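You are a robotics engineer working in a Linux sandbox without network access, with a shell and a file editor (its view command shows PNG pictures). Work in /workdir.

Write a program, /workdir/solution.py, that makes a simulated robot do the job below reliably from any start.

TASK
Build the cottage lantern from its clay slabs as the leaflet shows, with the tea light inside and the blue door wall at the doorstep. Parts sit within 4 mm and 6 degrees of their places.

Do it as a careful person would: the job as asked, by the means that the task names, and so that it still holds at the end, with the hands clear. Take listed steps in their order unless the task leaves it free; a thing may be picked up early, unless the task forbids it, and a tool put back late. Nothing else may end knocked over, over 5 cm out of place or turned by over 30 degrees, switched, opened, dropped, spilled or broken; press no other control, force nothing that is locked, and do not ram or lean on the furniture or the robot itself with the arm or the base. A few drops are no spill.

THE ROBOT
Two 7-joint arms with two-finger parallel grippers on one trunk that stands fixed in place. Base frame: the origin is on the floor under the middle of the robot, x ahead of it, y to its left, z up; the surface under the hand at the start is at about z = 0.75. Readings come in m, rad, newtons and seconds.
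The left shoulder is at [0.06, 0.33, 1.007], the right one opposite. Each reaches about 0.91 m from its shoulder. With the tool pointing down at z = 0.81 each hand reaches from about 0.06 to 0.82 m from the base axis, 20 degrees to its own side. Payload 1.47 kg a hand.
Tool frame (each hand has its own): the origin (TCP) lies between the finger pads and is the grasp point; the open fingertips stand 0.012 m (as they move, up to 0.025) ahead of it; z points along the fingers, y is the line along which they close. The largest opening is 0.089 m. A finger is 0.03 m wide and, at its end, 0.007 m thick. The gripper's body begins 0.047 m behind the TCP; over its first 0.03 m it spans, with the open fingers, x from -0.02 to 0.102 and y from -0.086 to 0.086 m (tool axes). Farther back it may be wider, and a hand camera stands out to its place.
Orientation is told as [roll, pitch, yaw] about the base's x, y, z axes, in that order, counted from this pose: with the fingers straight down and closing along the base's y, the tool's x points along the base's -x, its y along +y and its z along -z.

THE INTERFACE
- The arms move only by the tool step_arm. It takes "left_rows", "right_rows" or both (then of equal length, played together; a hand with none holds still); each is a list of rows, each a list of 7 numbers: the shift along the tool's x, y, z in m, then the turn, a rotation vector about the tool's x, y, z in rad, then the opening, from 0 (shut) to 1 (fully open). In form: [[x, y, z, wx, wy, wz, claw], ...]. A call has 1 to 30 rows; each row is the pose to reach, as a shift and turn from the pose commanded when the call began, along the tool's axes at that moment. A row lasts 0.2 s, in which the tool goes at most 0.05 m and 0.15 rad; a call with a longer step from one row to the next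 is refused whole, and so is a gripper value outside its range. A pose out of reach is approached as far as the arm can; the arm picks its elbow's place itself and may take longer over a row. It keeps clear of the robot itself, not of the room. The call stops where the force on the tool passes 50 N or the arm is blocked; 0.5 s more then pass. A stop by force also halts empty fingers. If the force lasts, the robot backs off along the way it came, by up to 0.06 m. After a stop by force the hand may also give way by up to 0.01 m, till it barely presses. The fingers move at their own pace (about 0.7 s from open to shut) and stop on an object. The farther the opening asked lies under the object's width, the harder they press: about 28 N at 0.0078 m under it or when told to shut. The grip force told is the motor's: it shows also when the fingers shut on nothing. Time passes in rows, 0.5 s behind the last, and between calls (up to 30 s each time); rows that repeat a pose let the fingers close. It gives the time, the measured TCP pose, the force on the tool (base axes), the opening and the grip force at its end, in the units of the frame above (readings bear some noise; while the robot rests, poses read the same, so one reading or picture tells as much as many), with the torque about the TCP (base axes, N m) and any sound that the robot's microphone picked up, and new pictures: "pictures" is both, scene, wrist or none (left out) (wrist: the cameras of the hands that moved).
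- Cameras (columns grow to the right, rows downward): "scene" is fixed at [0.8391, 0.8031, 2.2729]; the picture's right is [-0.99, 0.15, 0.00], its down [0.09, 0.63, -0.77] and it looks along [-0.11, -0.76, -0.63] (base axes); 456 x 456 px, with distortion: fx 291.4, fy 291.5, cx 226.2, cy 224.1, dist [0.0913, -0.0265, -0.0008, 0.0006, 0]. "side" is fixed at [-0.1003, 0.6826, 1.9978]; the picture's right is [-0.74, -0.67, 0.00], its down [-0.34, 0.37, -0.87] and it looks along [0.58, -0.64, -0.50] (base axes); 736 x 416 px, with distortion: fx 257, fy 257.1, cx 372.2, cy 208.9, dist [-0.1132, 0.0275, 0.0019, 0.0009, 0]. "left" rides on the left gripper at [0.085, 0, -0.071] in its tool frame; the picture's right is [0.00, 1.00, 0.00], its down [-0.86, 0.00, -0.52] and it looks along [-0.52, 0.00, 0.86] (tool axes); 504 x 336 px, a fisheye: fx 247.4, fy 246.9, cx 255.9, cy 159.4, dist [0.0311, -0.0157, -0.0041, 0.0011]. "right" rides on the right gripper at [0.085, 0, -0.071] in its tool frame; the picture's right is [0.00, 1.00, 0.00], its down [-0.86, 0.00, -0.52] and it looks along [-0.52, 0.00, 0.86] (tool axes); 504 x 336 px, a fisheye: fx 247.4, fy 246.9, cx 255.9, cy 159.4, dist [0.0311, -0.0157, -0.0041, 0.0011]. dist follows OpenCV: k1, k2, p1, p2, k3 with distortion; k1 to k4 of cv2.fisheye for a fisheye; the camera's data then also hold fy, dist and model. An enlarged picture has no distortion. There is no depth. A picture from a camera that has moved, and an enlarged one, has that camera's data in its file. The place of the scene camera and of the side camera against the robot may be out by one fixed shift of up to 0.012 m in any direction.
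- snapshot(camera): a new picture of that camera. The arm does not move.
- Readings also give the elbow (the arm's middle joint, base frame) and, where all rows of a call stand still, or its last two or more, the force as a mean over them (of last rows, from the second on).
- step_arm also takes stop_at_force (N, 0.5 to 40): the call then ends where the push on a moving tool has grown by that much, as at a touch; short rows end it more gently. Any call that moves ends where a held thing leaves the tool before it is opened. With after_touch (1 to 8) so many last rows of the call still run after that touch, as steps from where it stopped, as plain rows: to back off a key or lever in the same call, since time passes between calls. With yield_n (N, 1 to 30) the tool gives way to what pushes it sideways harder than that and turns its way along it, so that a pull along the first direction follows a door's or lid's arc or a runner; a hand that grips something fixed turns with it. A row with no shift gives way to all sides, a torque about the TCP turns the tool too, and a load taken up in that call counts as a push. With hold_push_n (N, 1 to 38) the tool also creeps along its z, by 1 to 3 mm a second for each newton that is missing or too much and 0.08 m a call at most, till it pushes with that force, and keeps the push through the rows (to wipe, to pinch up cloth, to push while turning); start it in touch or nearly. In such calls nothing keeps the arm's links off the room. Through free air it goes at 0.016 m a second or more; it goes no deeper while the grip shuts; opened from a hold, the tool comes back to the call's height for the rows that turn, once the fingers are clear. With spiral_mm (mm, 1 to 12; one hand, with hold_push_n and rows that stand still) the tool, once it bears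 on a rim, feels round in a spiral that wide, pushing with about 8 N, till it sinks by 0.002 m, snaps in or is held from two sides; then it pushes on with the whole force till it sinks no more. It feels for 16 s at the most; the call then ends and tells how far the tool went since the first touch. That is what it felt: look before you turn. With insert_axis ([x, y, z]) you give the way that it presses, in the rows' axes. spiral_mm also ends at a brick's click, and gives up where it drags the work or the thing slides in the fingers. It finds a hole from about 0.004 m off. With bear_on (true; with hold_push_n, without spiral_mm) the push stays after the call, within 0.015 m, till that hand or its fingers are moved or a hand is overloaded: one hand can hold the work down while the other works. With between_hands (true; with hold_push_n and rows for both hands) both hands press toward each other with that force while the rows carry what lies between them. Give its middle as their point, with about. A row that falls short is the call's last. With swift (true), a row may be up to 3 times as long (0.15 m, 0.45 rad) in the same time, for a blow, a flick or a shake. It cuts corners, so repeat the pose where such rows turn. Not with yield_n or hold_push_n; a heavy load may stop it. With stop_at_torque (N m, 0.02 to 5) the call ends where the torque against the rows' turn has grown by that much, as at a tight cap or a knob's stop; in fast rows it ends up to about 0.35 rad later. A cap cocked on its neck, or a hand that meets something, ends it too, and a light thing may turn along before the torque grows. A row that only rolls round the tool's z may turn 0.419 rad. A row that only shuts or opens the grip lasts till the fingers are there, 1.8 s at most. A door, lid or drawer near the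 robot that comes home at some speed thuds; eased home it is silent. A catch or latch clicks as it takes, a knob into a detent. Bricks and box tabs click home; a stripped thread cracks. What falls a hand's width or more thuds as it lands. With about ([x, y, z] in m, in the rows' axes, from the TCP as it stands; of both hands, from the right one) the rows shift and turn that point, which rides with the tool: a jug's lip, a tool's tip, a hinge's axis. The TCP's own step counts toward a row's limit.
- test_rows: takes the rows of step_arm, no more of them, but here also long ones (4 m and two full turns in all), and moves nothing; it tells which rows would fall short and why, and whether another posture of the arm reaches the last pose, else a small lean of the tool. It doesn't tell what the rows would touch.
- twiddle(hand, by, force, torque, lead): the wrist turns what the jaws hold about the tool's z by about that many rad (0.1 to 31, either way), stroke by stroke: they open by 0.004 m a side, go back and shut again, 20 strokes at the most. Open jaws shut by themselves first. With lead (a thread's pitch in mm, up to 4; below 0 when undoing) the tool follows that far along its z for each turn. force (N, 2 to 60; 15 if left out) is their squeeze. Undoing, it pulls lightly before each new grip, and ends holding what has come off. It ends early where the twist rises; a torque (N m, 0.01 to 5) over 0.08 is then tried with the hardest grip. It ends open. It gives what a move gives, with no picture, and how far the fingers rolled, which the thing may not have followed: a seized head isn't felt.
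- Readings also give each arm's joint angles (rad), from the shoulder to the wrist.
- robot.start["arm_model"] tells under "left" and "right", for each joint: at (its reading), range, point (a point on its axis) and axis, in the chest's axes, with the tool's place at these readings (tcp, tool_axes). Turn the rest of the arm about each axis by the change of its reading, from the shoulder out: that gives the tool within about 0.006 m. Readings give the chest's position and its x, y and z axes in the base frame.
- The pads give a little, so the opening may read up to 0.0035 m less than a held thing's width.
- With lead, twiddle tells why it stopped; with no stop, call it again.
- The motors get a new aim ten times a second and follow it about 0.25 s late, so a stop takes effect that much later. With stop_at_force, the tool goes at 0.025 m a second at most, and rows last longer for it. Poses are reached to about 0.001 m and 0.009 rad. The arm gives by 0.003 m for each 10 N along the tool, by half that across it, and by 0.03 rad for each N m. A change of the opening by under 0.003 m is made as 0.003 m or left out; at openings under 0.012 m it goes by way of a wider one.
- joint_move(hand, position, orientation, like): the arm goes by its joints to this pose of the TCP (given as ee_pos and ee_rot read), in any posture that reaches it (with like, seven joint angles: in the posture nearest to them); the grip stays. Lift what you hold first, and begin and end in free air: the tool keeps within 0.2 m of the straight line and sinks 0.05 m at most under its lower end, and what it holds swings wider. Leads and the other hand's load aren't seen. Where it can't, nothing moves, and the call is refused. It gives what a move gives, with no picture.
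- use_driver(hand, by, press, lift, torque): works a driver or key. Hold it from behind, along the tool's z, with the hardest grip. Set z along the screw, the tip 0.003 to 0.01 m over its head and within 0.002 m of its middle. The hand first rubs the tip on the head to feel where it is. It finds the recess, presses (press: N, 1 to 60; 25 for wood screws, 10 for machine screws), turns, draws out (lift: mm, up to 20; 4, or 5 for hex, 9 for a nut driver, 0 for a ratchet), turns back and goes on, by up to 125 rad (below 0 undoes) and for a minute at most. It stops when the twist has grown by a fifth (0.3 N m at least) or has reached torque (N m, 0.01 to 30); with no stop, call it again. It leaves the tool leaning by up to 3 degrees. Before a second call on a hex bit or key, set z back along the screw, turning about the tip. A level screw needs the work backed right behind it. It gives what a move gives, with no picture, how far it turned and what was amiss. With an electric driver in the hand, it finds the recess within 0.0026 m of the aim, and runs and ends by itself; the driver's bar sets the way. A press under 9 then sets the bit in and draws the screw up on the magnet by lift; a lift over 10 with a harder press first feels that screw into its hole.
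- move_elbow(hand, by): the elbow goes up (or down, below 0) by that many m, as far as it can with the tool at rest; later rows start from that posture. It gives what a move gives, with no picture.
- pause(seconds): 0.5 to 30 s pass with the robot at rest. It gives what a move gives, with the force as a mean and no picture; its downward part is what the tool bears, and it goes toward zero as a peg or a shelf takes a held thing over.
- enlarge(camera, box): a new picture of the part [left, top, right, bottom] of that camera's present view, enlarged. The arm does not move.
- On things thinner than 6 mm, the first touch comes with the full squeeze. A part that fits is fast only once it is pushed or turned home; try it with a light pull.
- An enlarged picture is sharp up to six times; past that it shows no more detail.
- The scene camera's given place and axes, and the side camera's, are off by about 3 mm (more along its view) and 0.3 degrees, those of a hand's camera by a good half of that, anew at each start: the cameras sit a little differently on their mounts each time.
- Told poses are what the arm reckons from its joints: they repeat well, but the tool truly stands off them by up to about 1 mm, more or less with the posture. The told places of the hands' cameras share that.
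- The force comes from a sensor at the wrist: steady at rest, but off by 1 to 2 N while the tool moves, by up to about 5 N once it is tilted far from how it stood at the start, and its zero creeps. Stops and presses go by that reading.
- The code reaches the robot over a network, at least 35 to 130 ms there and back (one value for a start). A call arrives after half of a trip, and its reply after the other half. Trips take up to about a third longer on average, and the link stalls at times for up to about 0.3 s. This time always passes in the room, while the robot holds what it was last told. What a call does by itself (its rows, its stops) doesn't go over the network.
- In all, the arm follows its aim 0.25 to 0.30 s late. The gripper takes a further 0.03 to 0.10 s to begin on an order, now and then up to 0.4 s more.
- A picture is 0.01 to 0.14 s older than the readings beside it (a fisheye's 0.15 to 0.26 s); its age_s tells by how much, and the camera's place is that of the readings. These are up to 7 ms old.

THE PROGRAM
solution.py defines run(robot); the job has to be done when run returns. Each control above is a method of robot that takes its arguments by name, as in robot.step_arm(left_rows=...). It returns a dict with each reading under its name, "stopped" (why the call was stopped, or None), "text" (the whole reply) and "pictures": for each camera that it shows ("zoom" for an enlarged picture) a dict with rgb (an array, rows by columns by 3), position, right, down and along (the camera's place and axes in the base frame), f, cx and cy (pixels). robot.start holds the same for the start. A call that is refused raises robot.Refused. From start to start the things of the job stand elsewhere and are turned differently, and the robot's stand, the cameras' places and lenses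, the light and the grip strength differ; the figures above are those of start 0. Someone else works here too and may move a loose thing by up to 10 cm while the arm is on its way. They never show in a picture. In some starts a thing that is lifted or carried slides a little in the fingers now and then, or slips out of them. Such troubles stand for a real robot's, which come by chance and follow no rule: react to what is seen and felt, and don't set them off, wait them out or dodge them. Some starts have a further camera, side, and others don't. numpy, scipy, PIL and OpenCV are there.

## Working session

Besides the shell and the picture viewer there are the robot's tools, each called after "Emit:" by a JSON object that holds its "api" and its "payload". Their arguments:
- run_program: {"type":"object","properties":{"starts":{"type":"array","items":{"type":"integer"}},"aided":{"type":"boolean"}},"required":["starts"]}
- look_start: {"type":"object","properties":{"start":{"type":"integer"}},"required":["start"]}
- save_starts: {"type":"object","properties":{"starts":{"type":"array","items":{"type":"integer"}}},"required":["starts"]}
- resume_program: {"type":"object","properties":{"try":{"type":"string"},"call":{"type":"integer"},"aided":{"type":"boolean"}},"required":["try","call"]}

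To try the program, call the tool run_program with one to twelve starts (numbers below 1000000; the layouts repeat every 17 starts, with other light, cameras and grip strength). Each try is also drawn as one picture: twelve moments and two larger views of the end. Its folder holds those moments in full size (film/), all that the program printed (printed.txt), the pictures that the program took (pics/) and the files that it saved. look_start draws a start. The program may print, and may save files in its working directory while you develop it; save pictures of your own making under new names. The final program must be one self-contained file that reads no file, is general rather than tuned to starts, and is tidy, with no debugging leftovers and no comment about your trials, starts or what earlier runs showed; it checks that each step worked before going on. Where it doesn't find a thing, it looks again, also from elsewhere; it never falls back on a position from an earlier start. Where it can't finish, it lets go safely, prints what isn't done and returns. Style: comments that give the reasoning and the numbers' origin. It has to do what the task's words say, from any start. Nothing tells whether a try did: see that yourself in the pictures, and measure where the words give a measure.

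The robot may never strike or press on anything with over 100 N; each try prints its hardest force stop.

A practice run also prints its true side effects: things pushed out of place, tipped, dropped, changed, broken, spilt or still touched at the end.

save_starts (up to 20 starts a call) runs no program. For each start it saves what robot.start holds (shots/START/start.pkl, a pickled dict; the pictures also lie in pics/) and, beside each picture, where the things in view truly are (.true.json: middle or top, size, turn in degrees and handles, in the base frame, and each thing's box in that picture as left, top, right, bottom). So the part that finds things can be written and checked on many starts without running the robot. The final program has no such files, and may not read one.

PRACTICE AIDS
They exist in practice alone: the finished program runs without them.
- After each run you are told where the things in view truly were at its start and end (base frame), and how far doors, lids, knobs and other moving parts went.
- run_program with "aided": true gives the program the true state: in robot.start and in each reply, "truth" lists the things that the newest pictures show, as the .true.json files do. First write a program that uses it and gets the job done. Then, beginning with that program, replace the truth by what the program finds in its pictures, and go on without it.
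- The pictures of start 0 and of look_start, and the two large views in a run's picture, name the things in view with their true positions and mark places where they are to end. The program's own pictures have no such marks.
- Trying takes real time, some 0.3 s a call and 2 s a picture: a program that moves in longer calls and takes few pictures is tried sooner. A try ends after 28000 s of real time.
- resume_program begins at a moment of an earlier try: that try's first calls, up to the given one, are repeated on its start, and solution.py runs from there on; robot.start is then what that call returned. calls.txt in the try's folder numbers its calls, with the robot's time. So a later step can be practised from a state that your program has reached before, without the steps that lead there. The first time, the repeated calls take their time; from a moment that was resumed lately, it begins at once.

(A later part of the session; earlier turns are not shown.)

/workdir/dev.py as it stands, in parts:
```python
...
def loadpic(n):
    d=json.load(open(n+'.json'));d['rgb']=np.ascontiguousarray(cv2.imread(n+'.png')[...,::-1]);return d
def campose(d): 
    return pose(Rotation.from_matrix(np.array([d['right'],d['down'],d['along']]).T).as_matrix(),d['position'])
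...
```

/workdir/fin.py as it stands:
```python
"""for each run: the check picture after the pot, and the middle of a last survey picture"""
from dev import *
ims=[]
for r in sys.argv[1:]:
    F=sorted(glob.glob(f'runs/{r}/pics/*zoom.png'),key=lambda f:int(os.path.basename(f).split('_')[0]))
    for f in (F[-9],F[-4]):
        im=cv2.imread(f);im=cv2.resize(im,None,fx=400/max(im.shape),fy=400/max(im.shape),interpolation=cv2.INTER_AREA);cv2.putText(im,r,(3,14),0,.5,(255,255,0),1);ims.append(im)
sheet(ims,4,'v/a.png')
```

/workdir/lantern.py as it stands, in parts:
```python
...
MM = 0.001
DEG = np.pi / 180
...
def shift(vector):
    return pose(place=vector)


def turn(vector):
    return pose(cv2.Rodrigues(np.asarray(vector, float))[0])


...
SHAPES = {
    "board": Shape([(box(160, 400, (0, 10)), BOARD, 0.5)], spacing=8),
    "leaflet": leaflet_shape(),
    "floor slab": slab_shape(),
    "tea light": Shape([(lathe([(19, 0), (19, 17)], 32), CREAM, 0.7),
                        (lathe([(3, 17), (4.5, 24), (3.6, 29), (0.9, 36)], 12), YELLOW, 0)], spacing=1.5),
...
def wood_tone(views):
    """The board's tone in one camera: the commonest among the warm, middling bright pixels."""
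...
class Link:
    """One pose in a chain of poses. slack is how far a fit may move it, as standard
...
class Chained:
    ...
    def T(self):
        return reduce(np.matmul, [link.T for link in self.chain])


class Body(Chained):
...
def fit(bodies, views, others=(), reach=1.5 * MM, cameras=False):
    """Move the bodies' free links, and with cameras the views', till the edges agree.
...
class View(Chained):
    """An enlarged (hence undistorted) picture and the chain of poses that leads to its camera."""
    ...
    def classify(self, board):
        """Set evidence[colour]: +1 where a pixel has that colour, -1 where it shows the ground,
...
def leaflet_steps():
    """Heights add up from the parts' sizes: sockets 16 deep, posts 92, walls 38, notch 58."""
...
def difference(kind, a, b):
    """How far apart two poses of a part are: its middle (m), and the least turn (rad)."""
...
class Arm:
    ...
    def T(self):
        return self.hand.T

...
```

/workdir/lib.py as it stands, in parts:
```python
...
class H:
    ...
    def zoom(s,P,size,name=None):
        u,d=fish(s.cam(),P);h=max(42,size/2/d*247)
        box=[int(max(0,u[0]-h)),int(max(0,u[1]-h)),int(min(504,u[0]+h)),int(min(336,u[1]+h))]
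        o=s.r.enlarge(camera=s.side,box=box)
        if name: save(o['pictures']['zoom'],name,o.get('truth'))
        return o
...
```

Emit:
{"api": "run_program", "payload": {"starts": [101,202,303,404,505,606,707,808,909,1010]}}

```text
start 101: the program ran to its end; ended at 730 s after 395 calls; force stops 0; side effects: none; picture: runs/025_start101/film.png
truly, at the start (base frame, m): green floor slab middle [0.505, 0.02, 0.773], turned 2.0 degrees; battery tea light middle [0.31, -0.083, 0.773], turned -161.0 degrees; brown corner post middle [0.338, 0.043, 0.806], turned 2.0 degrees; brown corner post middle [0.431, -0.253, 0.806], turned -83.0 degrees; brown corner post middle [0.581, -0.1, 0.806], turned -96.0 degrees; brown corner post middle [0.507, -0.455, 0.762], turned -178.0 degrees; door wall middle [0.441, 0.199, 0.779], turned -89.0 degrees; long grey wall middle [0.371, 0.198, 0.779], turned -89.0 degrees; short grey wall middle [0.369, 0.328, 0.779], turned -89.0 degrees; short grey wall middle [0.439, 0.329, 0.779], turned -89.0 degrees; window wall middle [0.511, 0.2, 0.779], turned -89.0 degrees; window wall middle [0.581, 0.201, 0.779], turned -89.0 degrees; gable wall middle [0.509, 0.33, 0.795], turned -89.0 degrees; gable wall middle [0.579, 0.331, 0.795], turned -89.0 degrees; ridge beam middle [0.378, 0.003, 0.778], turned -89.0 degrees; crested roof piece middle [0.364, -0.297, 0.795], turned 9.0 degrees
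truly, at the end (base frame, m): green floor slab middle [0.505, 0.02, 0.773], turned 2.0 degrees; battery tea light middle [0.506, 0.02, 0.796], turned -104.0 degrees; brown corner post middle [0.566, 0.064, 0.812], turned 2.0 degrees; brown corner post middle [0.445, -0.024, 0.812], turned -179.0 degrees; brown corner post middle [0.569, -0.021, 0.812], turned -89.0 degrees; brown corner post middle [0.442, 0.06, 0.812], turned -178.0 degrees; door wall middle [0.507, -0.022, 0.801], turned -178.0 degrees; long grey wall middle [0.505, 0.061, 0.801], turned -178.0 degrees; short grey wall middle [0.568, 0.021, 0.801], turned 92.0 degrees; short grey wall middle [0.444, 0.018, 0.801], turned 91.0 degrees; window wall middle [0.506, -0.023, 0.839], turned -179.0 degrees; window wall middle [0.504, 0.061, 0.839], turned -178.0 degrees; gable wall middle [0.444, 0.018, 0.855], turned -89.0 degrees; gable wall middle [0.568, 0.021, 0.855], turned -89.0 degrees; ridge beam middle [0.506, 0.02, 0.891], turned 1.0 degrees; crested roof piece middle [0.561, 0.021, 0.887], turned -179.0 degrees
The lantern is built.

start 202: the program ran to its end; ended at 706 s after 368 calls; force stops 0; side effects: none; picture: runs/025_start202/film.png
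truly, at the start (base frame, m): green floor slab middle [0.622, 0.005, 0.773], turned -89.0 degrees; battery tea light middle [0.408, -0.215, 0.774], turned -178.0 degrees; brown corner post middle [0.52, -0.184, 0.806], turned -44.0 degrees; brown corner post middle [0.512, -0.01, 0.806], turned 45.0 degrees; brown corner post middle [0.546, -0.438, 0.796], turned 91.0 degrees; brown corner post middle [0.645, -0.31, 0.806], turned -95.0 degrees; door wall middle [0.535, 0.199, 0.779], turned -89.0 degrees; long grey wall middle [0.465, 0.199, 0.779], turned -89.0 degrees; short grey wall middle [0.464, 0.329, 0.779], turned -89.0 degrees; short grey wall middle [0.534, 0.329, 0.779], turned -89.0 degrees; window wall middle [0.605, 0.2, 0.779], turned -89.0 degrees; window wall middle [0.675, 0.201, 0.779], turned -89.0 degrees; gable wall middle [0.604, 0.33, 0.795], turned -89.0 degrees; gable wall middle [0.674, 0.331, 0.795], turned -89.0 degrees; ridge beam middle [0.472, 0.004, 0.778], turned -89.0 degrees; crested roof piece middle [0.659, -0.154, 0.795], turned -89.0 degrees
truly, at the end (base frame, m): green floor slab middle [0.622, 0.005, 0.773], turned -89.0 degrees; battery tea light middle [0.623, 0.006, 0.796], turned -34.0 degrees; brown corner post middle [0.58, 0.067, 0.812], turned 91.0 degrees; brown corner post middle [0.664, 0.068, 0.812], turned 1.0 degrees; brown corner post middle [0.581, -0.057, 0.812], turned -180.0 degrees; brown corner post middle [0.665, -0.057, 0.812], turned -89.0 degrees; door wall middle [0.581, 0.004, 0.801], turned -90.0 degrees; long grey wall middle [0.665, 0.005, 0.801], turned 90.0 degrees; short grey wall middle [0.623, -0.057, 0.801], turned 1.0 degrees; short grey wall middle [0.623, 0.067, 0.801],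 turned 1.0 degrees; window wall middle [0.665, 0.006, 0.839], turned 91.0 degrees; window wall middle [0.581, 0.005, 0.839], turned -89.0 degrees; gable wall middle [0.622, 0.067, 0.855], turned -179.0 degrees; gable wall middle [0.624, -0.057, 0.855], turned 0.0 degrees; ridge beam middle [0.623, 0.005, 0.891], turned 91.0 degrees; crested roof piece middle [0.624, -0.05, 0.887], turned 91.0 degrees
The lantern is built.

start 303: the program ran to its end; ended at 660 s after 373 calls; force stops 0; side effects: none; picture: runs/025_start303/film.png
truly, at the start (base frame, m): green floor slab middle [0.622, -0.074, 0.773], turned -90.0 degrees; battery tea light middle [0.419, -0.249, 0.778], turned -105.0 degrees; brown corner post middle [0.423, 0.054, 0.806], turned -64.0 degrees; brown corner post middle [0.775, -0.359, 0.796], turned 108.0 degrees; brown corner post middle [0.524, -0.463, 0.806], turned -131.0 degrees; brown corner post middle [0.452, -0.438, 0.806], turned 156.0 degrees; door wall middle [0.538, 0.122, 0.779], turned -90.0 degrees; long grey wall middle [0.468, 0.122, 0.779], turned -90.0 degrees; short grey wall middle [0.469, 0.252, 0.779], turned -90.0 degrees; short grey wall middle [0.539, 0.252, 0.779], turned -90.0 degrees; window wall middle [0.608, 0.121, 0.779], turned -90.0 degrees; window wall middle [0.678, 0.121, 0.779], turned -90.0 degrees; gable wall middle [0.609, 0.251, 0.795], turned -90.0 degrees; gable wall middle [0.679, 0.251, 0.795], turned -90.0 degrees; ridge beam middle [0.472, -0.073, 0.778], turned -90.0 degrees; crested roof piece middle [0.656, -0.234, 0.795], turned -90.0 degrees
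truly, at the end (base frame, m): green floor slab middle [0.622, -0.074, 0.773], turned -90.0 degrees; battery tea light middle [0.623, -0.074, 0.796], turned 39.0 degrees; brown corner post middle [0.663, -0.136, 0.812], turned -90.0 degrees; brown corner post middle [0.579, -0.136, 0.812], turned -180.0 degrees; brown corner post middle [0.58, -0.012, 0.812], turned 89.0 degrees; brown corner post middle [0.664, -0.012, 0.812], turned 0.0 degrees; door wall middle [0.58, -0.073, 0.801], turned 89.0 degrees; long grey wall middle [0.663, -0.074, 0.801], turned 89.0 degrees; short grey wall middle [0.622, -0.012, 0.801], turned 180.0 degrees; short grey wall middle [0.621, -0.136, 0.801], turned 0.0 degrees; window wall middle [0.664, -0.074, 0.839], turned -90.0 degrees; window wall middle [0.58, -0.073, 0.839], turned -90.0 degrees; gable wall middle [0.623, -0.011, 0.855], turned 180.0 degrees; gable wall middle [0.622, -0.136, 0.855], turned -180.0 degrees; ridge beam middle [0.623, -0.073, 0.891], turned -90.0 degrees; crested roof piece middle [0.623, -0.019, 0.887], turned -90.0 degrees
The lantern is built.

start 404: the program ran to its end; ended at 652 s after 370 calls; force stops 0; side effects: none; picture: runs/025_start404/film.png
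truly, at the start (base frame, m): green floor slab middle [0.621, 0.007, 0.773], turned -91.0 degrees; battery tea light middle [0.44, -0.252, 0.778], turned -174.0 degrees; brown corner post middle [0.493, -0.273, 0.806], turned -166.0 degrees; brown corner post middle [0.514, 0.036, 0.806], turned -131.0 degrees; brown corner post middle [0.45, -0.333, 0.806], turned -115.0 degrees; brown corner post middle [0.69, -0.315, 0.806], turned -61.0 degrees; door wall middle [0.539, 0.203, 0.779], turned -91.0 degrees; long grey wall middle [0.469, 0.204, 0.779], turned -91.0 degrees; short grey wall middle [0.47, 0.334, 0.779], turned -91.0 degrees; short grey wall middle [0.54, 0.333, 0.779], turned -91.0 degrees; window wall middle [0.609, 0.202, 0.779], turned -91.0 degrees; window wall middle [0.679, 0.201, 0.779], turned -91.0 degrees; gable wall middle [0.61, 0.332, 0.795], turned -91.0 degrees; gable wall middle [0.68, 0.331, 0.795], turned -91.0 degrees; ridge beam middle [0.471, 0.009, 0.778], turned -91.0 degrees; crested roof piece middle [0.654, -0.154, 0.795], turned -91.0 degrees
truly, at the end (base frame, m): green floor slab middle [0.621, 0.007, 0.773], turned -91.0 degrees; battery tea light middle [0.621, 0.007, 0.796], turned -73.0 degrees; brown corner post middle [0.58, 0.07, 0.812], turned 89.0 degrees; brown corner post middle [0.664, 0.068, 0.812], turned -1.0 degrees; brown corner post middle [0.578, -0.054, 0.812], turned 179.0 degrees; brown corner post middle [0.663, -0.056, 0.812], turned -91.0 degrees; door wall middle [0.579, 0.008, 0.801], turned -91.0 degrees; long grey wall middle [0.663, 0.006, 0.801], turned -91.0 degrees; short grey wall middle [0.623, 0.069, 0.801], turned -1.0 degrees; short grey wall middle [0.621, -0.055, 0.801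], turned 179.0 degrees; window wall middle [0.664, 0.006, 0.839], turned -91.0 degrees; window wall middle [0.58, 0.007, 0.839], turned -91.0 degrees; gable wall middle [0.623, 0.069, 0.855], turned 179.0 degrees; gable wall middle [0.622, -0.055, 0.855], turned -1.0 degrees; ridge beam middle [0.623, 0.008, 0.891], turned 90.0 degrees; crested roof piece middle [0.622, -0.048, 0.887], turned -90.0 degrees
The lantern is built.

start 505: the program ran to its end; ended at 687 s after 386 calls; force stops 0; side effects: none; picture: runs/025_start505/film.png
truly, at the start (base frame, m): green floor slab middle [0.648, -0.029, 0.773], turned 101.0 degrees; battery tea light middle [0.466, -0.173, 0.774], turned -39.0 degrees; brown corner post middle [0.652, -0.481, 0.762], turned 165.0 degrees; brown corner post middle [0.487, -0.052, 0.806], turned -76.0 degrees; brown corner post middle [0.578, -0.4, 0.806], turned 142.0 degrees; brown corner post middle [0.522, -0.407, 0.806], turned -80.0 degrees; door wall middle [0.6, 0.175, 0.779], turned -90.0 degrees; long grey wall middle [0.53, 0.175, 0.779], turned -90.0 degrees; short grey wall middle [0.53, 0.305, 0.779], turned -90.0 degrees; short grey wall middle [0.6, 0.305, 0.779], turned -90.0 degrees; window wall middle [0.67, 0.175, 0.779], turned -90.0 degrees; window wall middle [0.74, 0.175, 0.779], turned -90.0 degrees; gable wall middle [0.67, 0.305, 0.795], turned -90.0 degrees; gable wall middle [0.74, 0.305, 0.795], turned -90.0 degrees; ridge beam middle [0.535, -0.02, 0.778], turned -90.0 degrees; crested roof piece middle [0.72, -0.18, 0.795], turned -90.0 degrees
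truly, at the end (base frame, m): green floor slab middle [0.648, -0.029, 0.773], turned 101.0 degrees; battery tea light middle [0.648, -0.028, 0.796], turned -154.0 degrees; brown corner post middle [0.595, 0.024, 0.812], turned 101.0 degrees; brown corner post middle [0.701, -0.082, 0.812], turned -79.0 degrees; brown corner post middle [0.678, 0.04, 0.812], turned 11.0 degrees; brown corner post middle [0.619, -0.098, 0.812], turned -169.0 degrees; door wall middle [0.69, -0.021, 0.801], turned -79.0 degrees; long grey wall middle [0.608, -0.037, 0.801], turned -79.0 degrees; short grey wall middle [0.66, -0.09, 0.801], turned -169.0 degrees; short grey wall middle [0.636, 0.032, 0.801], turned -169.0 degrees; window wall middle [0.69, -0.021, 0.839], turned -79.0 degrees; window wall middle [0.607, -0.037, 0.839], turned -79.0 degrees; gable wall middle [0.66, -0.09, 0.855], turned 11.0 degrees; gable wall middle [0.637, 0.033, 0.855], turned 11.0 degrees; ridge beam middle [0.649, -0.03, 0.891], turned -80.0 degrees; crested roof piece middle [0.639, 0.025, 0.887], turned -80.0 degrees
The lantern is built.

start 606: the program ran to its end; ended at 802 s after 417 calls; force stops 0; side effects: none; picture: runs/025_start606/film.png
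truly, at the start (base frame, m): green floor slab middle [0.578, -0.053, 0.773], turned -90.0 degrees; battery tea light middle [0.42, -0.309, 0.778], turned -162.0 degrees; brown corner post middle [0.541, -0.51, 0.762], turned -180.0 degrees; brown corner post middle [0.493, -0.399, 0.806], turned -12.0 degrees; brown corner post middle [0.472, -0.52, 0.762], turned -178.0 degrees; brown corner post middle [0.665, -0.533, 0.762], turned -176.0 degrees; door wall middle [0.492, 0.142, 0.779], turned -90.0 degrees; long grey wall middle [0.422, 0.141, 0.779], turned -90.0 degrees; short grey wall middle [0.421, 0.271, 0.779], turned -90.0 degrees; short grey wall middle [0.491, 0.272, 0.779], turned -90.0 degrees; window wall middle [0.562, 0.142, 0.779], turned -90.0 degrees; window wall middle [0.632, 0.142, 0.779], turned -90.0 degrees; gable wall middle [0.561, 0.272, 0.795], turned -90.0 degrees; gable wall middle [0.631, 0.272, 0.795], turned -90.0 degrees; ridge beam middle [0.436, -0.08, 0.778], turned -96.0 degrees; crested roof piece middle [0.614, -0.213, 0.795], turned -90.0 degrees
truly, at the end (base frame, m): green floor slab middle [0.578, -0.053, 0.773], turned -90.0 degrees; battery tea light middle [0.579, -0.053, 0.796], turned -157.0 degrees; brown corner post middle [0.537, -0.115, 0.812], turned -90.0 degrees; brown corner post middle [0.621, -0.115, 0.812], turned -90.0 degrees; brown corner post middle [0.62, 0.009, 0.812], turned 91.0 degrees; brown corner post middle [0.536, 0.009, 0.812], turned -180.0 degrees; door wall middle [0.537, -0.054, 0.801], turned -90.0 degrees; long grey wall middle [0.621, -0.053, 0.801], turned -90.0 degrees; short grey wall middle [0.579, -0.115, 0.801], turned 1.0 degrees; short grey wall middle [0.579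, 0.009, 0.801], turned 1.0 degrees; window wall middle [0.621, -0.052, 0.839], turned -90.0 degrees; window wall middle [0.537, -0.054, 0.839], turned 90.0 degrees; gable wall middle [0.578, 0.009, 0.855], turned 1.0 degrees; gable wall middle [0.579, -0.115, 0.855], turned 0.0 degrees; ridge beam middle [0.579, -0.053, 0.891], turned 91.0 degrees; crested roof piece middle [0.58, -0.109, 0.887], turned -89.0 degrees
The lantern is built.

start 707: the program ran to its end; ended at 762 s after 412 calls; force stops 0; side effects: none; picture: runs/025_start707/film.png
truly, at the start (base frame, m): green floor slab middle [0.549, -0.04, 0.773], turned -104.0 degrees; battery tea light middle [0.367, -0.279, 0.774], turned -90.0 degrees; brown corner post middle [0.388, -0.13, 0.806], turned 154.0 degrees; brown corner post middle [0.432, -0.503, 0.762], turned -119.0 degrees; brown corner post middle [0.491, -0.272, 0.806], turned -113.0 degrees; brown corner post middle [0.6, -0.431, 0.806], turned 25.0 degrees; door wall middle [0.496, 0.158, 0.779], turned -90.0 degrees; long grey wall middle [0.426, 0.158, 0.779], turned -90.0 degrees; short grey wall middle [0.425, 0.288, 0.779], turned -90.0 degrees; short grey wall middle [0.495, 0.288, 0.779], turned -90.0 degrees; window wall middle [0.566, 0.158, 0.779], turned -90.0 degrees; window wall middle [0.636, 0.159, 0.779], turned -90.0 degrees; gable wall middle [0.565, 0.288, 0.795], turned -90.0 degrees; gable wall middle [0.635, 0.289, 0.795], turned -90.0 degrees; ridge beam middle [0.432, -0.037, 0.778], turned -90.0 degrees; crested roof piece middle [0.618, -0.197, 0.795], turned -90.0 degrees
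truly, at the end (base frame, m): green floor slab middle [0.549, -0.04, 0.773], turned -104.0 degrees; battery tea light middle [0.549, -0.039, 0.796], turned 23.0 degrees; brown corner post middle [0.604, 0.01, 0.812], turned -13.0 degrees; brown corner post middle [0.494, -0.09, 0.812], turned -104.0 degrees; brown corner post middle [0.575, -0.11, 0.812], turned -104.0 degrees; brown corner post middle [0.523, 0.03, 0.812], turned 76.0 degrees; door wall middle [0.508, -0.03, 0.801], turned -104.0 degrees; long grey wall middle [0.59, -0.05, 0.801], turned -104.0 degrees; short grey wall middle [0.564, 0.021, 0.801], turned -14.0 degrees; short grey wall middle [0.535, -0.1, 0.801], turned 167.0 degrees; window wall middle [0.509, -0.03, 0.839], turned -104.0 degrees; window wall middle [0.59, -0.05, 0.839], turned -103.0 degrees; gable wall middle [0.534, -0.101, 0.855], turned -13.0 degrees; gable wall middle [0.564, 0.02, 0.855], turned -14.0 degrees; ridge beam middle [0.55, -0.039, 0.891], turned -104.0 degrees; crested roof piece middle [0.563, 0.014, 0.887], turned -104.0 degrees
Looking again: the ridge beam has slipped out of the fingers
The lantern is built.

start 808: the program ran to its end; ended at 690 s after 382 calls; force stops 0; side effects: none; picture: runs/025_start808/film.png
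truly, at the start (base frame, m): green floor slab middle [0.487, -0.071, 0.773], turned 96.0 degrees; battery tea light middle [0.361, -0.241, 0.778], turned 33.0 degrees; brown corner post middle [0.543, -0.555, 0.762], turned 136.0 degrees; brown corner post middle [0.477, -0.551, 0.796], turned -48.0 degrees; brown corner post middle [0.609, -0.514, 0.796], turned 28.0 degrees; brown corner post middle [0.375, -0.408, 0.806], turned -8.0 degrees; door wall middle [0.437, 0.099, 0.779], turned -90.0 degrees; long grey wall middle [0.367, 0.099, 0.779], turned -90.0 degrees; short grey wall middle [0.368, 0.229, 0.779], turned -90.0 degrees; short grey wall middle [0.438, 0.229, 0.779], turned -90.0 degrees; window wall middle [0.507, 0.098, 0.779], turned -90.0 degrees; window wall middle [0.577, 0.098, 0.779], turned -90.0 degrees; gable wall middle [0.508, 0.228, 0.795], turned -90.0 degrees; gable wall middle [0.578, 0.228, 0.795], turned -90.0 degrees; ridge beam middle [0.371, -0.096, 0.778], turned -90.0 degrees; crested roof piece middle [0.555, -0.257, 0.795], turned -90.0 degrees
truly, at the end (base frame, m): green floor slab middle [0.487, -0.071, 0.773], turned 96.0 degrees; battery tea light middle [0.487, -0.071, 0.796], turned 86.0 degrees; brown corner post middle [0.439, -0.013, 0.812], turned 96.0 degrees; brown corner post middle [0.523, -0.005, 0.812], turned 6.0 degrees; brown corner post middle [0.535, -0.128, 0.812], turned -84.0 degrees; brown corner post middle [0.451, -0.136, 0.812], turned -174.0 degrees; door wall middle [0.529, -0.067, 0.801], turned 96.0 degrees; long grey wall middle [0.445, -0.075, 0.801], turned 95.0 degrees; short grey wall middle [0.492, -0.132, 0.801], turned 6.0 degrees; short grey wall middle [0.481, -0.009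, 0.801], turned -174.0 degrees; window wall middle [0.529, -0.066, 0.839], turned -84.0 degrees; window wall middle [0.445, -0.075, 0.839], turned 95.0 degrees; gable wall middle [0.481, -0.009, 0.855], turned 6.0 degrees; gable wall middle [0.494, -0.132, 0.855], turned -174.0 degrees; ridge beam middle [0.488, -0.07, 0.891], turned 96.0 degrees; crested roof piece middle [0.482, -0.015, 0.887], turned 96.0 degrees
The lantern is built.

start 909: the program ran to its end; ended at 854 s after 455 calls; force stops 0; side effects: none; picture: runs/025_start909/film.png
truly, at the start (base frame, m): green floor slab middle [0.685, -0.02, 0.773], turned -90.0 degrees; battery tea light middle [0.484, -0.313, 0.778], turned 62.0 degrees; brown corner post middle [0.682, -0.416, 0.806], turned -166.0 degrees; brown corner post middle [0.533, -0.486, 0.762], turned -3.0 degrees; brown corner post middle [0.598, -0.178, 0.806], turned 97.0 degrees; brown corner post middle [0.576, -0.383, 0.806], turned -64.0 degrees; door wall middle [0.6, 0.175, 0.779], turned -90.0 degrees; long grey wall middle [0.53, 0.175, 0.779], turned -90.0 degrees; short grey wall middle [0.53, 0.305, 0.779], turned -90.0 degrees; short grey wall middle [0.6, 0.305, 0.779], turned -90.0 degrees; window wall middle [0.67, 0.175, 0.779], turned -90.0 degrees; window wall middle [0.74, 0.175, 0.779], turned -90.0 degrees; gable wall middle [0.67, 0.305, 0.795], turned -90.0 degrees; gable wall middle [0.74, 0.305, 0.795], turned -90.0 degrees; ridge beam middle [0.499, 0.091, 0.778], turned 92.0 degrees; crested roof piece middle [0.72, -0.18, 0.795], turned -90.0 degrees
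truly, at the end (base frame, m): green floor slab middle [0.685, -0.02, 0.773], turned -90.0 degrees; battery tea light middle [0.686, -0.019, 0.796], turned -152.0 degrees; brown corner post middle [0.643, 0.042, 0.812], turned 90.0 degrees; brown corner post middle [0.643, -0.082, 0.812], turned -90.0 degrees; brown corner post middle [0.727, 0.042, 0.812], turned 0.0 degrees; brown corner post middle [0.727, -0.081, 0.812], turned -90.0 degrees; door wall middle [0.644, -0.019, 0.801], turned -90.0 degrees; long grey wall middle [0.727, -0.019, 0.801], turned -90.0 degrees; short grey wall middle [0.686, -0.082, 0.801], turned 0.0 degrees; short grey wall middle [0.686, 0.042, 0.801], turned -180.0 degrees; window wall middle [0.728, -0.02, 0.839], turned -90.0 degrees; window wall middle [0.644, -0.02, 0.839], turned -90.0 degrees; gable wall middle [0.685, -0.082, 0.855], turned 0.0 degrees; gable wall middle [0.686, 0.043, 0.855], turned 0.0 degrees; ridge beam middle [0.686, -0.02, 0.891], turned 90.0 degrees; crested roof piece middle [0.685, -0.075, 0.887], turned -90.0 degrees
Looking again: the ridge beam has slipped out of the fingers
The lantern is built.

start 1010: the program ran to its end; ended at 701 s after 394 calls; force stops 0; side effects: none; picture: runs/025_start1010/film.png
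truly, at the start (base frame, m): green floor slab middle [0.557, -0.118, 0.773], turned 12.0 degrees; battery tea light middle [0.405, -0.283, 0.778], turned 133.0 degrees; brown corner post middle [0.428, -0.206, 0.806], turned 80.0 degrees; brown corner post middle [0.535, -0.441, 0.806], turned 15.0 degrees; brown corner post middle [0.453, -0.42, 0.806], turned 110.0 degrees; brown corner post middle [0.389, -0.409, 0.806], turned 78.0 degrees; door wall middle [0.484, 0.064, 0.779], turned -89.0 degrees; long grey wall middle [0.414, 0.063, 0.779], turned -89.0 degrees; short grey wall middle [0.412, 0.193, 0.779], turned -89.0 degrees; short grey wall middle [0.482, 0.194, 0.779], turned -89.0 degrees; window wall middle [0.554, 0.065, 0.779], turned -89.0 degrees; window wall middle [0.624, 0.066, 0.779], turned -89.0 degrees; gable wall middle [0.552, 0.195, 0.795], turned -89.0 degrees; gable wall middle [0.622, 0.196, 0.795], turned -89.0 degrees; ridge beam middle [0.392, -0.107, 0.778], turned 90.0 degrees; crested roof piece middle [0.59, -0.267, 0.795], turned 87.0 degrees
truly, at the end (base frame, m): green floor slab middle [0.557, -0.118, 0.773], turned 12.0 degrees; battery tea light middle [0.557, -0.118, 0.796], turned -11.0 degrees; brown corner post middle [0.627, -0.146, 0.812], turned -78.0 degrees; brown corner post middle [0.61, -0.064, 0.812], turned 12.0 degrees; brown corner post middle [0.505, -0.172, 0.812], turned -168.0 degrees; brown corner post middle [0.488, -0.089, 0.812], turned 102.0 degrees; door wall middle [0.566, -0.159, 0.801], turned -169.0 degrees; long grey wall middle [0.549, -0.076, 0.801], turned 12.0 degrees; short grey wall middle [0.619, -0.106, 0.801], turned 102.0 degrees; short grey wall middle [0.497, -0.131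, 0.801], turned 101.0 degrees; window wall middle [0.566, -0.159, 0.839], turned 12.0 degrees; window wall middle [0.548, -0.076, 0.839], turned 12.0 degrees; gable wall middle [0.618, -0.105, 0.855], turned -79.0 degrees; gable wall middle [0.496, -0.13, 0.855], turned -78.0 degrees; ridge beam middle [0.557, -0.117, 0.891], turned 11.0 degrees; crested roof piece middle [0.611, -0.106, 0.887], turned 11.0 degrees
Looking again: no way is found to get the tea light into place
The lantern is built.
```

```bash
cd /workdir && python3 fin.py $(ls runs | grep ^025_) && ls runs/025_start101 && ls runs/025_start101/pics | tail -4 && cat runs/025_start101/pics/$(ls runs/025_start101/pics | grep json | tail -1) && grep -h -i "stopped\|thud\|sound" runs/025_*/calls.txt | head -5; head -c 600 runs/025_start101/calls.txt
```

```text
calls.txt
film
film.png
pics
printed.txt
solution.py
439_zoom.json
439_zoom.png
441_zoom.json
441_zoom.png
{"position": [0.6546, 0.1543, 1.1683], "right": [-0.0106, -0.9994, -0.0339], "down": [-0.8434, -0.0093, 0.5373], "along": [-0.5372, 0.0343, -0.8427], "f": 269.9, "cx": 246.1, "cy": 355.1, "age_s": 0.231}1 3.5 s joint_move
2 9.5 s joint_move
3 9.6 s enlarge
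4 12.5 s joint_move
5 12.6 s enlarge
6 15.2 s joint_move
7 15.3 s enlarge
8 17.6 s joint_move
9 17.6 s enlarge
10 19.9 s joint_move
11 20.0 s enlarge
12 23.2 s joint_move
13 26.9 s joint_move
14 27.0 s enlarge
15 29.6 s joint_move
16 29.6 s enlarge
17 31.8 s joint_move
18 31.9 s enlarge
19 34.2 s joint_move
20 34.3 s enlarge
21 35.9 s joint_move
22 36.0 s enlarge
23 55.8 s joint_move
24 58.1 s step_arm
25 61.1 s joint_move
26 62.5 s step_arm
27 62.6 s enlarge
28 63.8 s step_arm
29 66.9 s step_arm
30 68.2 s step_arm
31 70.4 s step_arm
32 72.
```

View /workdir/v/a.png

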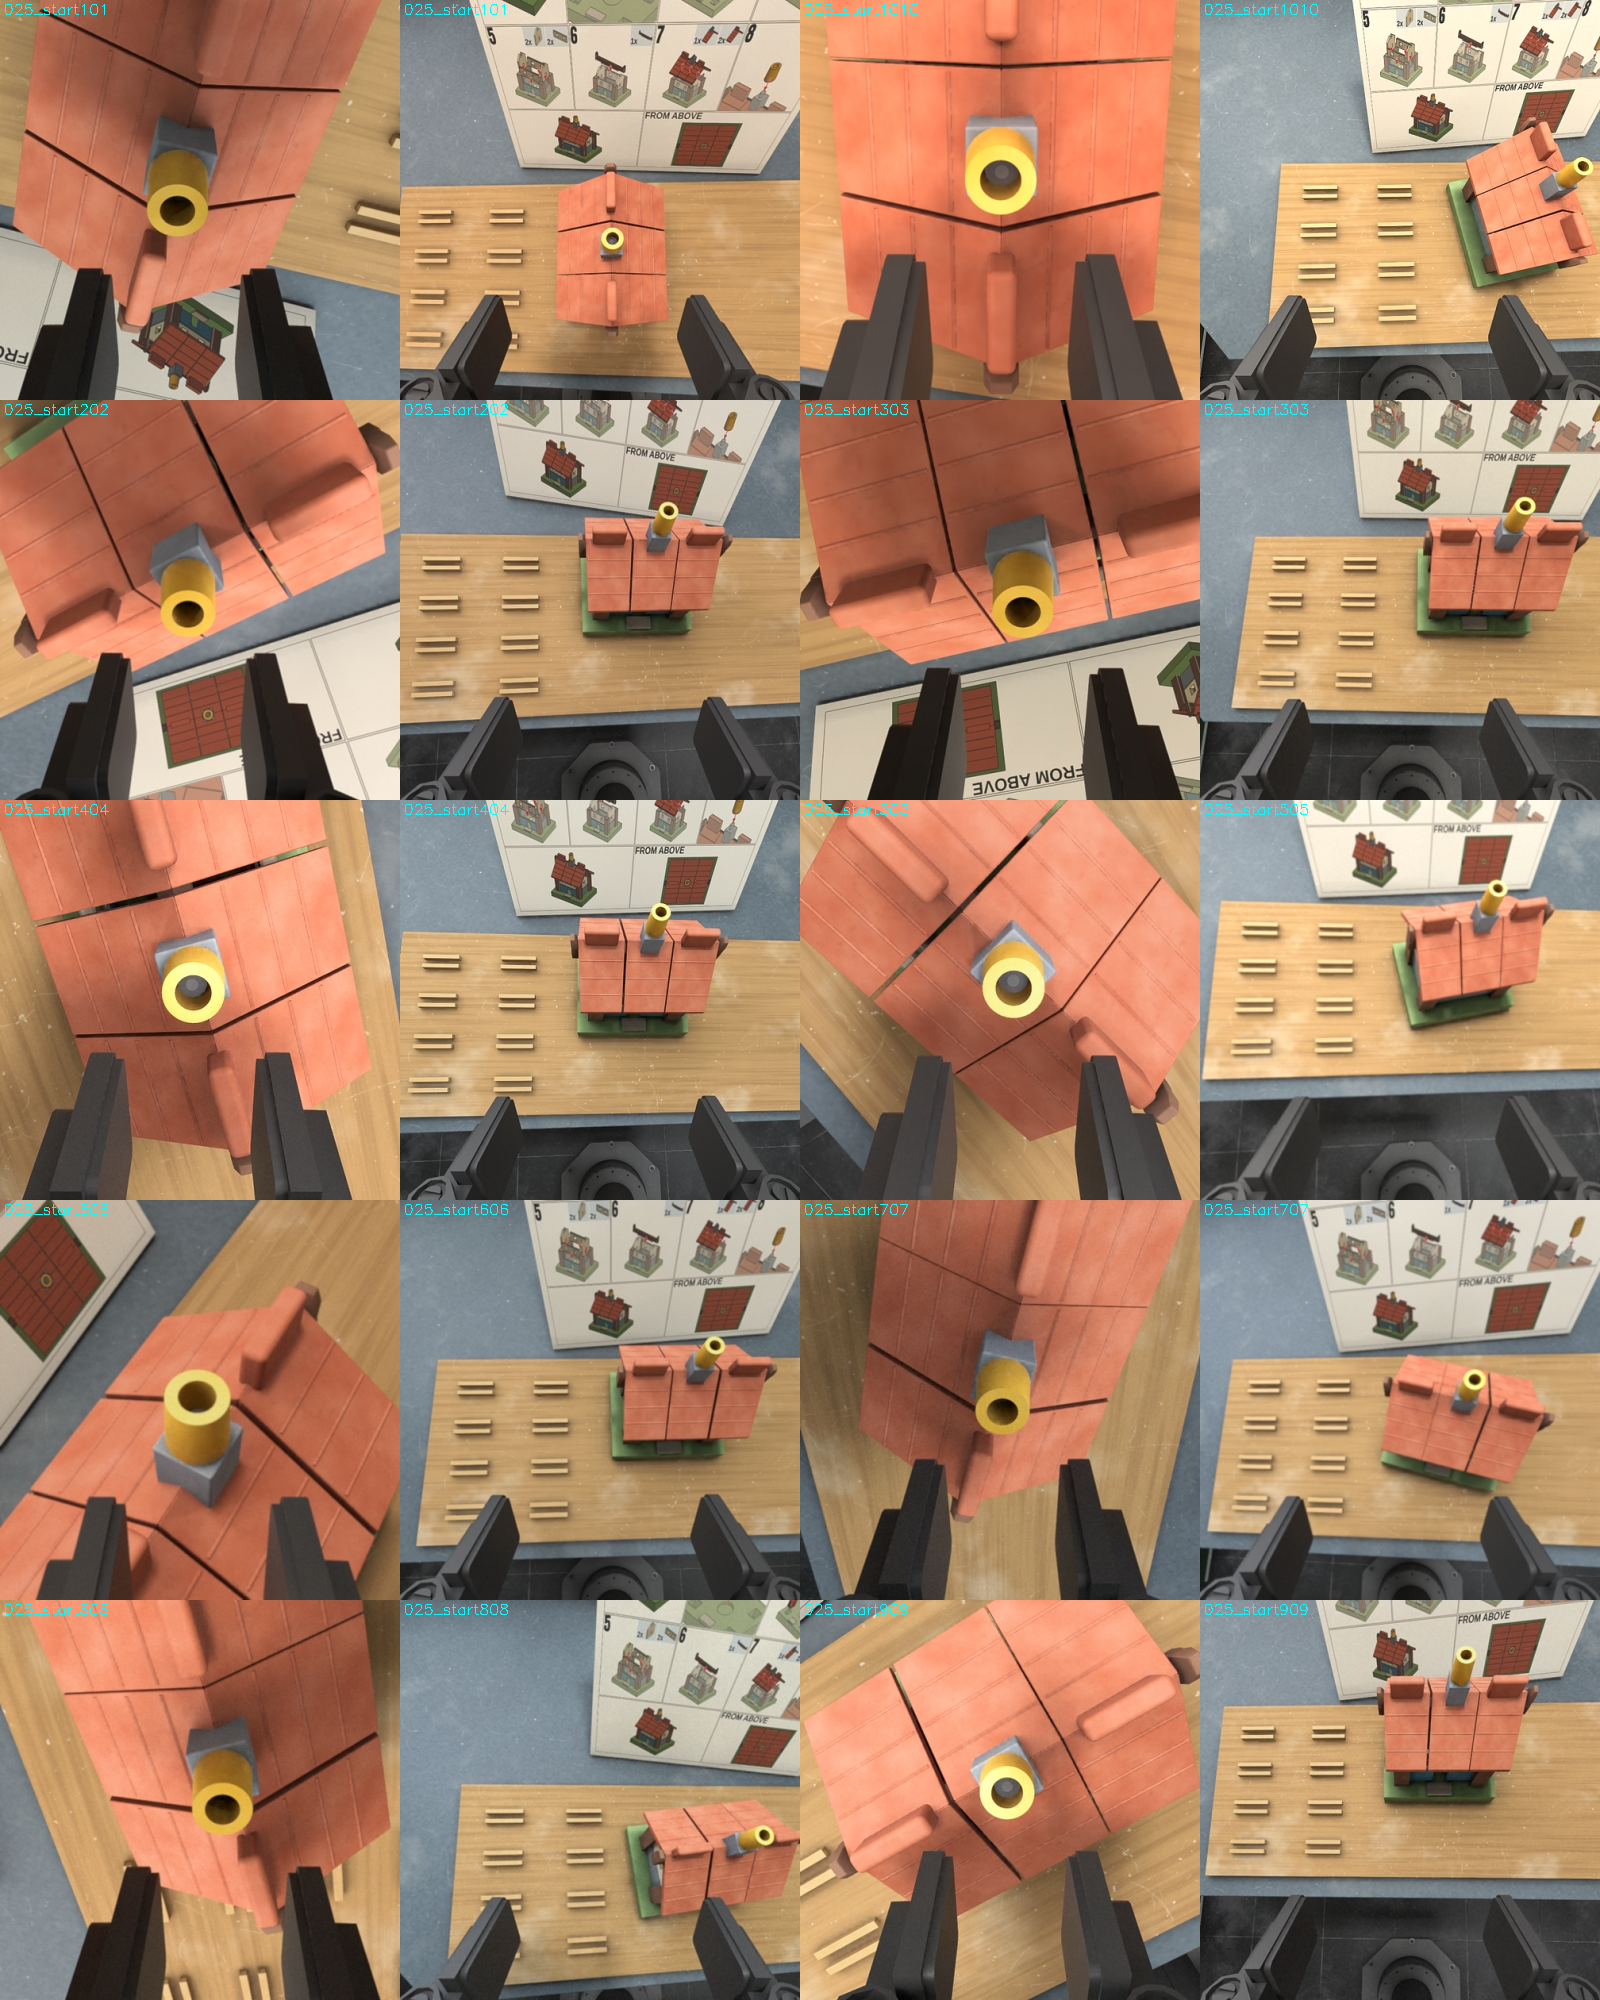

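```bash
cd /workdir && cat > t36.py <<'E'
"""measure the roofs and the pot against the slab, from the last pictures of a try"""
from dev import *
def measure(run,x,y,yaw):
    F=sorted(glob.glob(f'runs/{run}/pics/*zoom.png'),key=lambda f:int(os.path.basename(f).split('_')[0]))[-9:]
    pics=[loadpic(f[:-4]) for f in F]
    site=Link(shift([x,y,.784])@turn(Z*yaw*DEG),[1,1,1,.2,.2,.5])
    slab=Body(SHAPES['floor slab'],site);parts=[]
    for step in leaflet_steps():
        for pl in step:
            b=Body(SHAPES[pl.kind],site,Link(pl.T,[.5,.5,.3,.5,.5,.5] if pl.T[2,3]<.06 else [4,4,4,6,6,6]));b.kind=pl.kind;b.pl=pl;parts.append(b)
    m=[Link(np.eye(4),[3,3,3,.3,.3,.3]) for _ in range(3)]
    V=[View(p,[Link(campose(p),[.6,.6,.6,.1,.1,.1]),m[(k+3)//4]]) for k,p in enumerate(pics)]
    wood=[wood_tone(V[1:5]),wood_tone(V[5:])]
    for k,v in enumerate(V): v.wood=wood[k>4];v.classify(None)
    keep=[b.chain[1].slack for b in parts]
    for b in parts: b.chain[1].slack=None
    fit([slab,*parts],V,reach=4*MM,cameras=True)
    for b,s in zip(parts,keep): b.chain[1].slack=s
    fit([slab,*parts],V,reach=3*MM,cameras=True)
    o=[]
    for b in parts[-4:]:
        d=difference(b.kind,b.pl.T,b.chain[1].T);o.append(f"{b.kind[:10]} {d[0]*1000:.1f}mm {d[1]/DEG:.1f}d s{b.support:.2f}")
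    print(run,' | '.join(o),flush=True)
for a in sys.argv[2:]:
    s,x,y,yaw=a.split(',');measure(f'{sys.argv[1]}_start{s}',float(x),float(y),float(yaw))
E
python3 t36.py 025 101,.505,.02,2 202,.622,.005,-89 303,.622,-.074,-90 404,.621,.007,-91 505,.648,-.029,101 606,.578,-.053,-90 707,.549,-.04,-104 808,.487,-.071,96 909,.685,-.02,-90 1010,.557,-.118,12; sed -n '20,75p' runs/025_start1010/calls.txt | awk '{printf "%s:%s:%s ",$1,$2,substr($4,1,5)}'
```

```text
025_start101 crested ro 2.0mm 1.0d s0.64 | crested ro 2.2mm 1.2d s0.65 | chimney ro 2.1mm 1.1d s0.70 | chimney po 2.0mm 0.7d s0.84
025_start202 crested ro 1.6mm 0.2d s0.66 | crested ro 1.4mm 0.3d s0.73 | chimney ro 1.3mm 0.4d s0.62 | chimney po 2.0mm 0.4d s0.86
025_start303 crested ro 1.7mm 0.5d s0.69 | crested ro 2.2mm 0.6d s0.69 | chimney ro 2.1mm 0.4d s0.74 | chimney po 2.7mm 0.6d s0.84
025_start404 crested ro 1.8mm 0.3d s0.72 | crested ro 1.8mm 0.3d s0.75 | chimney ro 1.5mm 0.4d s0.72 | chimney po 2.0mm 0.7d s0.87
025_start505 crested ro 1.5mm 0.4d s0.65 | crested ro 1.7mm 0.8d s0.62 | chimney ro 1.6mm 0.4d s0.65 | chimney po 1.6mm 0.1d s0.82
025_start606 crested ro 2.1mm 0.5d s0.71 | crested ro 2.2mm 0.4d s0.63 | chimney ro 2.1mm 0.4d s0.65 | chimney po 2.5mm 0.6d s0.80
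025_start707 crested ro 1.9mm 0.4d s0.67 | crested ro 2.5mm 0.7d s0.54 | chimney ro 2.9mm 0.4d s0.68 | chimney po 3.5mm 0.6d s0.71
025_start808 crested ro 2.1mm 0.3d s0.66 | crested ro 2.6mm 1.1d s0.56 | chimney ro 1.7mm 0.3d s0.63 | chimney po 2.0mm 0.5d s0.78
025_start909 crested ro 1.2mm 0.8d s0.65 | crested ro 1.5mm 0.2d s0.73 | chimney ro 1.5mm 0.4d s0.72 | chimney po 2.1mm 0.3d s0.84
025_start1010 crested ro 2.4mm 0.4d s0.64 | crested ro 2.2mm 0.5d s0.63 | chimney ro 2.2mm 0.4d s0.62 | chimney po 2.9mm 0.9d s0.80
20:30.0:enlar 21:31.5:joint 22:31.6:enlar 23:51.0:joint 24:53.0:joint 25:53.1:enlar 26:56.1:joint 27:56.2:enlar 28:59.6:joint 29:59.6:enlar 30:61.9:joint 31:62.0:enlar 32:64.8:joint 33:68.3:joint 34:68.4:enlar 35:70.8:joint 36:70.9:enlar 37:73.5:joint 38:73.6:enlar 39:75.9:joint 40:76.0:enlar 41:87.1:joint 42:89.3:step_ 43:93.7:joint 44:95.3:step_ 45:95.6:enlar 46:96.7:step_ 47:99.9:step_ 48:101.4:step_ 49:103.6:step_ 50:105.1:step_ 51:109.8:joint 52:111.7:step_ 53:111.7:enlar 54:114.3:step_ 55:114.4:enlar 56:117.5:step_ 57:118.7:step_ 58:120.9:step_ 59:121.0:enlar 60:122.5:step_ 61:123.6:step_ 62:125.2:joint 63:125.3:enlar 64:126.5:step_ 65:129.5:step_ 66:130.7:step_ 67:132.9:step_ 68:134.4:step_ 69:138.3:joint 70:140.2:step_ 71:140.2:enlar 72:142.5:step_ 73:142.6:enlar 74:146.6:step_ 75:147.8:step_ 
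```

```bash
cd /workdir && sed -i 's/y,.784\]/y,.782]/; s/o.append(f"{b.kind\[:10\]} {d\[0\]\*1000:.1f}mm {d\[1\]\/DEG:.1f}d s{b.support:.2f}")/o.append(f"{d[0]*1000:.1f}mm {((apply(b.chain[1].T,b.shape.middle)-apply(b.pl.T,b.shape.middle))*1000).round(1)} {d[1]\/DEG:.1f}d")/' t36.py && python3 t36.py 025 101,.505,.02,2 202,.622,.005,-89 303,.622,-.074,-90 404,.621,.007,-91 505,.648,-.029,101 606,.578,-.053,-90 707,.549,-.04,-104 808,.487,-.071,96 909,.685,-.02,-90 1010,.557,-.118,12
```

```text
025_start101 2.3mm [0.8 2.1 0.2] 1.1d | 2.4mm [0.4 2.3 0.2] 1.3d | 2.3mm [ 0.4  2.2 -0.2] 1.1d | 2.3mm [0.5 2.3 0.1] 0.8d
025_start202 1.6mm [0.  1.1 1.2] 0.2d | 1.5mm [-0.2  0.9  1.2] 0.3d | 1.3mm [0.5 0.9 0.9] 0.4d | 2.0mm [0.3 1.5 1.3] 0.4d
025_start303 1.7mm [0.3 1.2 1.2] 0.5d | 2.3mm [0.4 1.2 1.9] 0.6d | 2.1mm [0.7 1.1 1.7] 0.4d | 2.8mm [1.3 1.6 1.9] 0.6d
025_start404 1.8mm [-0.2  1.3  1.3] 0.3d | 1.8mm [-0.9  0.8  1.4] 0.3d | 1.5mm [-0.1  0.8  1.3] 0.4d | 2.1mm [-0.4  1.1  1.7] 0.7d
025_start505 1.5mm [-0.5 -0.7  1.2] 0.4d | 1.8mm [0.1 0.3 1.8] 0.8d | 1.7mm [-1.  -0.3  1.4] 0.4d | 1.7mm [-0.5 -0.6  1.5] 0.1d
025_start606 2.1mm [0.3 1.7 1.3] 0.5d | 2.2mm [-1.1  1.3  1.5] 0.4d | 2.2mm [-0.9  1.3  1.5] 0.3d | 2.6mm [-1.   1.8  1.7] 0.6d
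025_start707 1.9mm [-1.2  0.8  1.4] 0.4d | 2.6mm [-0.6  1.3  2.1] 0.7d | 2.9mm [-2.4  1.   1.3] 0.4d | 3.4mm [-2.9  1.   1.5] 0.6d
025_start808 2.1mm [ 0.8 -0.9  1.7] 0.1d | 2.7mm [ 1.1 -0.9  2.3] 1.1d | 1.6mm [-0.4 -0.8  1.3] 0.3d | 2.0mm [-0.7 -0.9  1.7] 0.5d
025_start909 1.2mm [-0.1  0.   1.2] 0.8d | 1.5mm [-0.2  1.   1.1] 0.2d | 1.5mm [0.6 0.6 1.2] 0.4d | 2.1mm [1.1 0.8 1.6] 0.3d
025_start1010 2.4mm [-0.3 -0.2  2.4] 0.4d | 2.2mm [-0.2  0.5  2.2] 0.5d | 2.3mm [-0.1  0.   2.3] 0.4d | 3.0mm [0.6 0.3 2.9] 0.9d
```

```bash
cd /workdir && cp solution.py v/final_025.py
```

```text
(no output)
```

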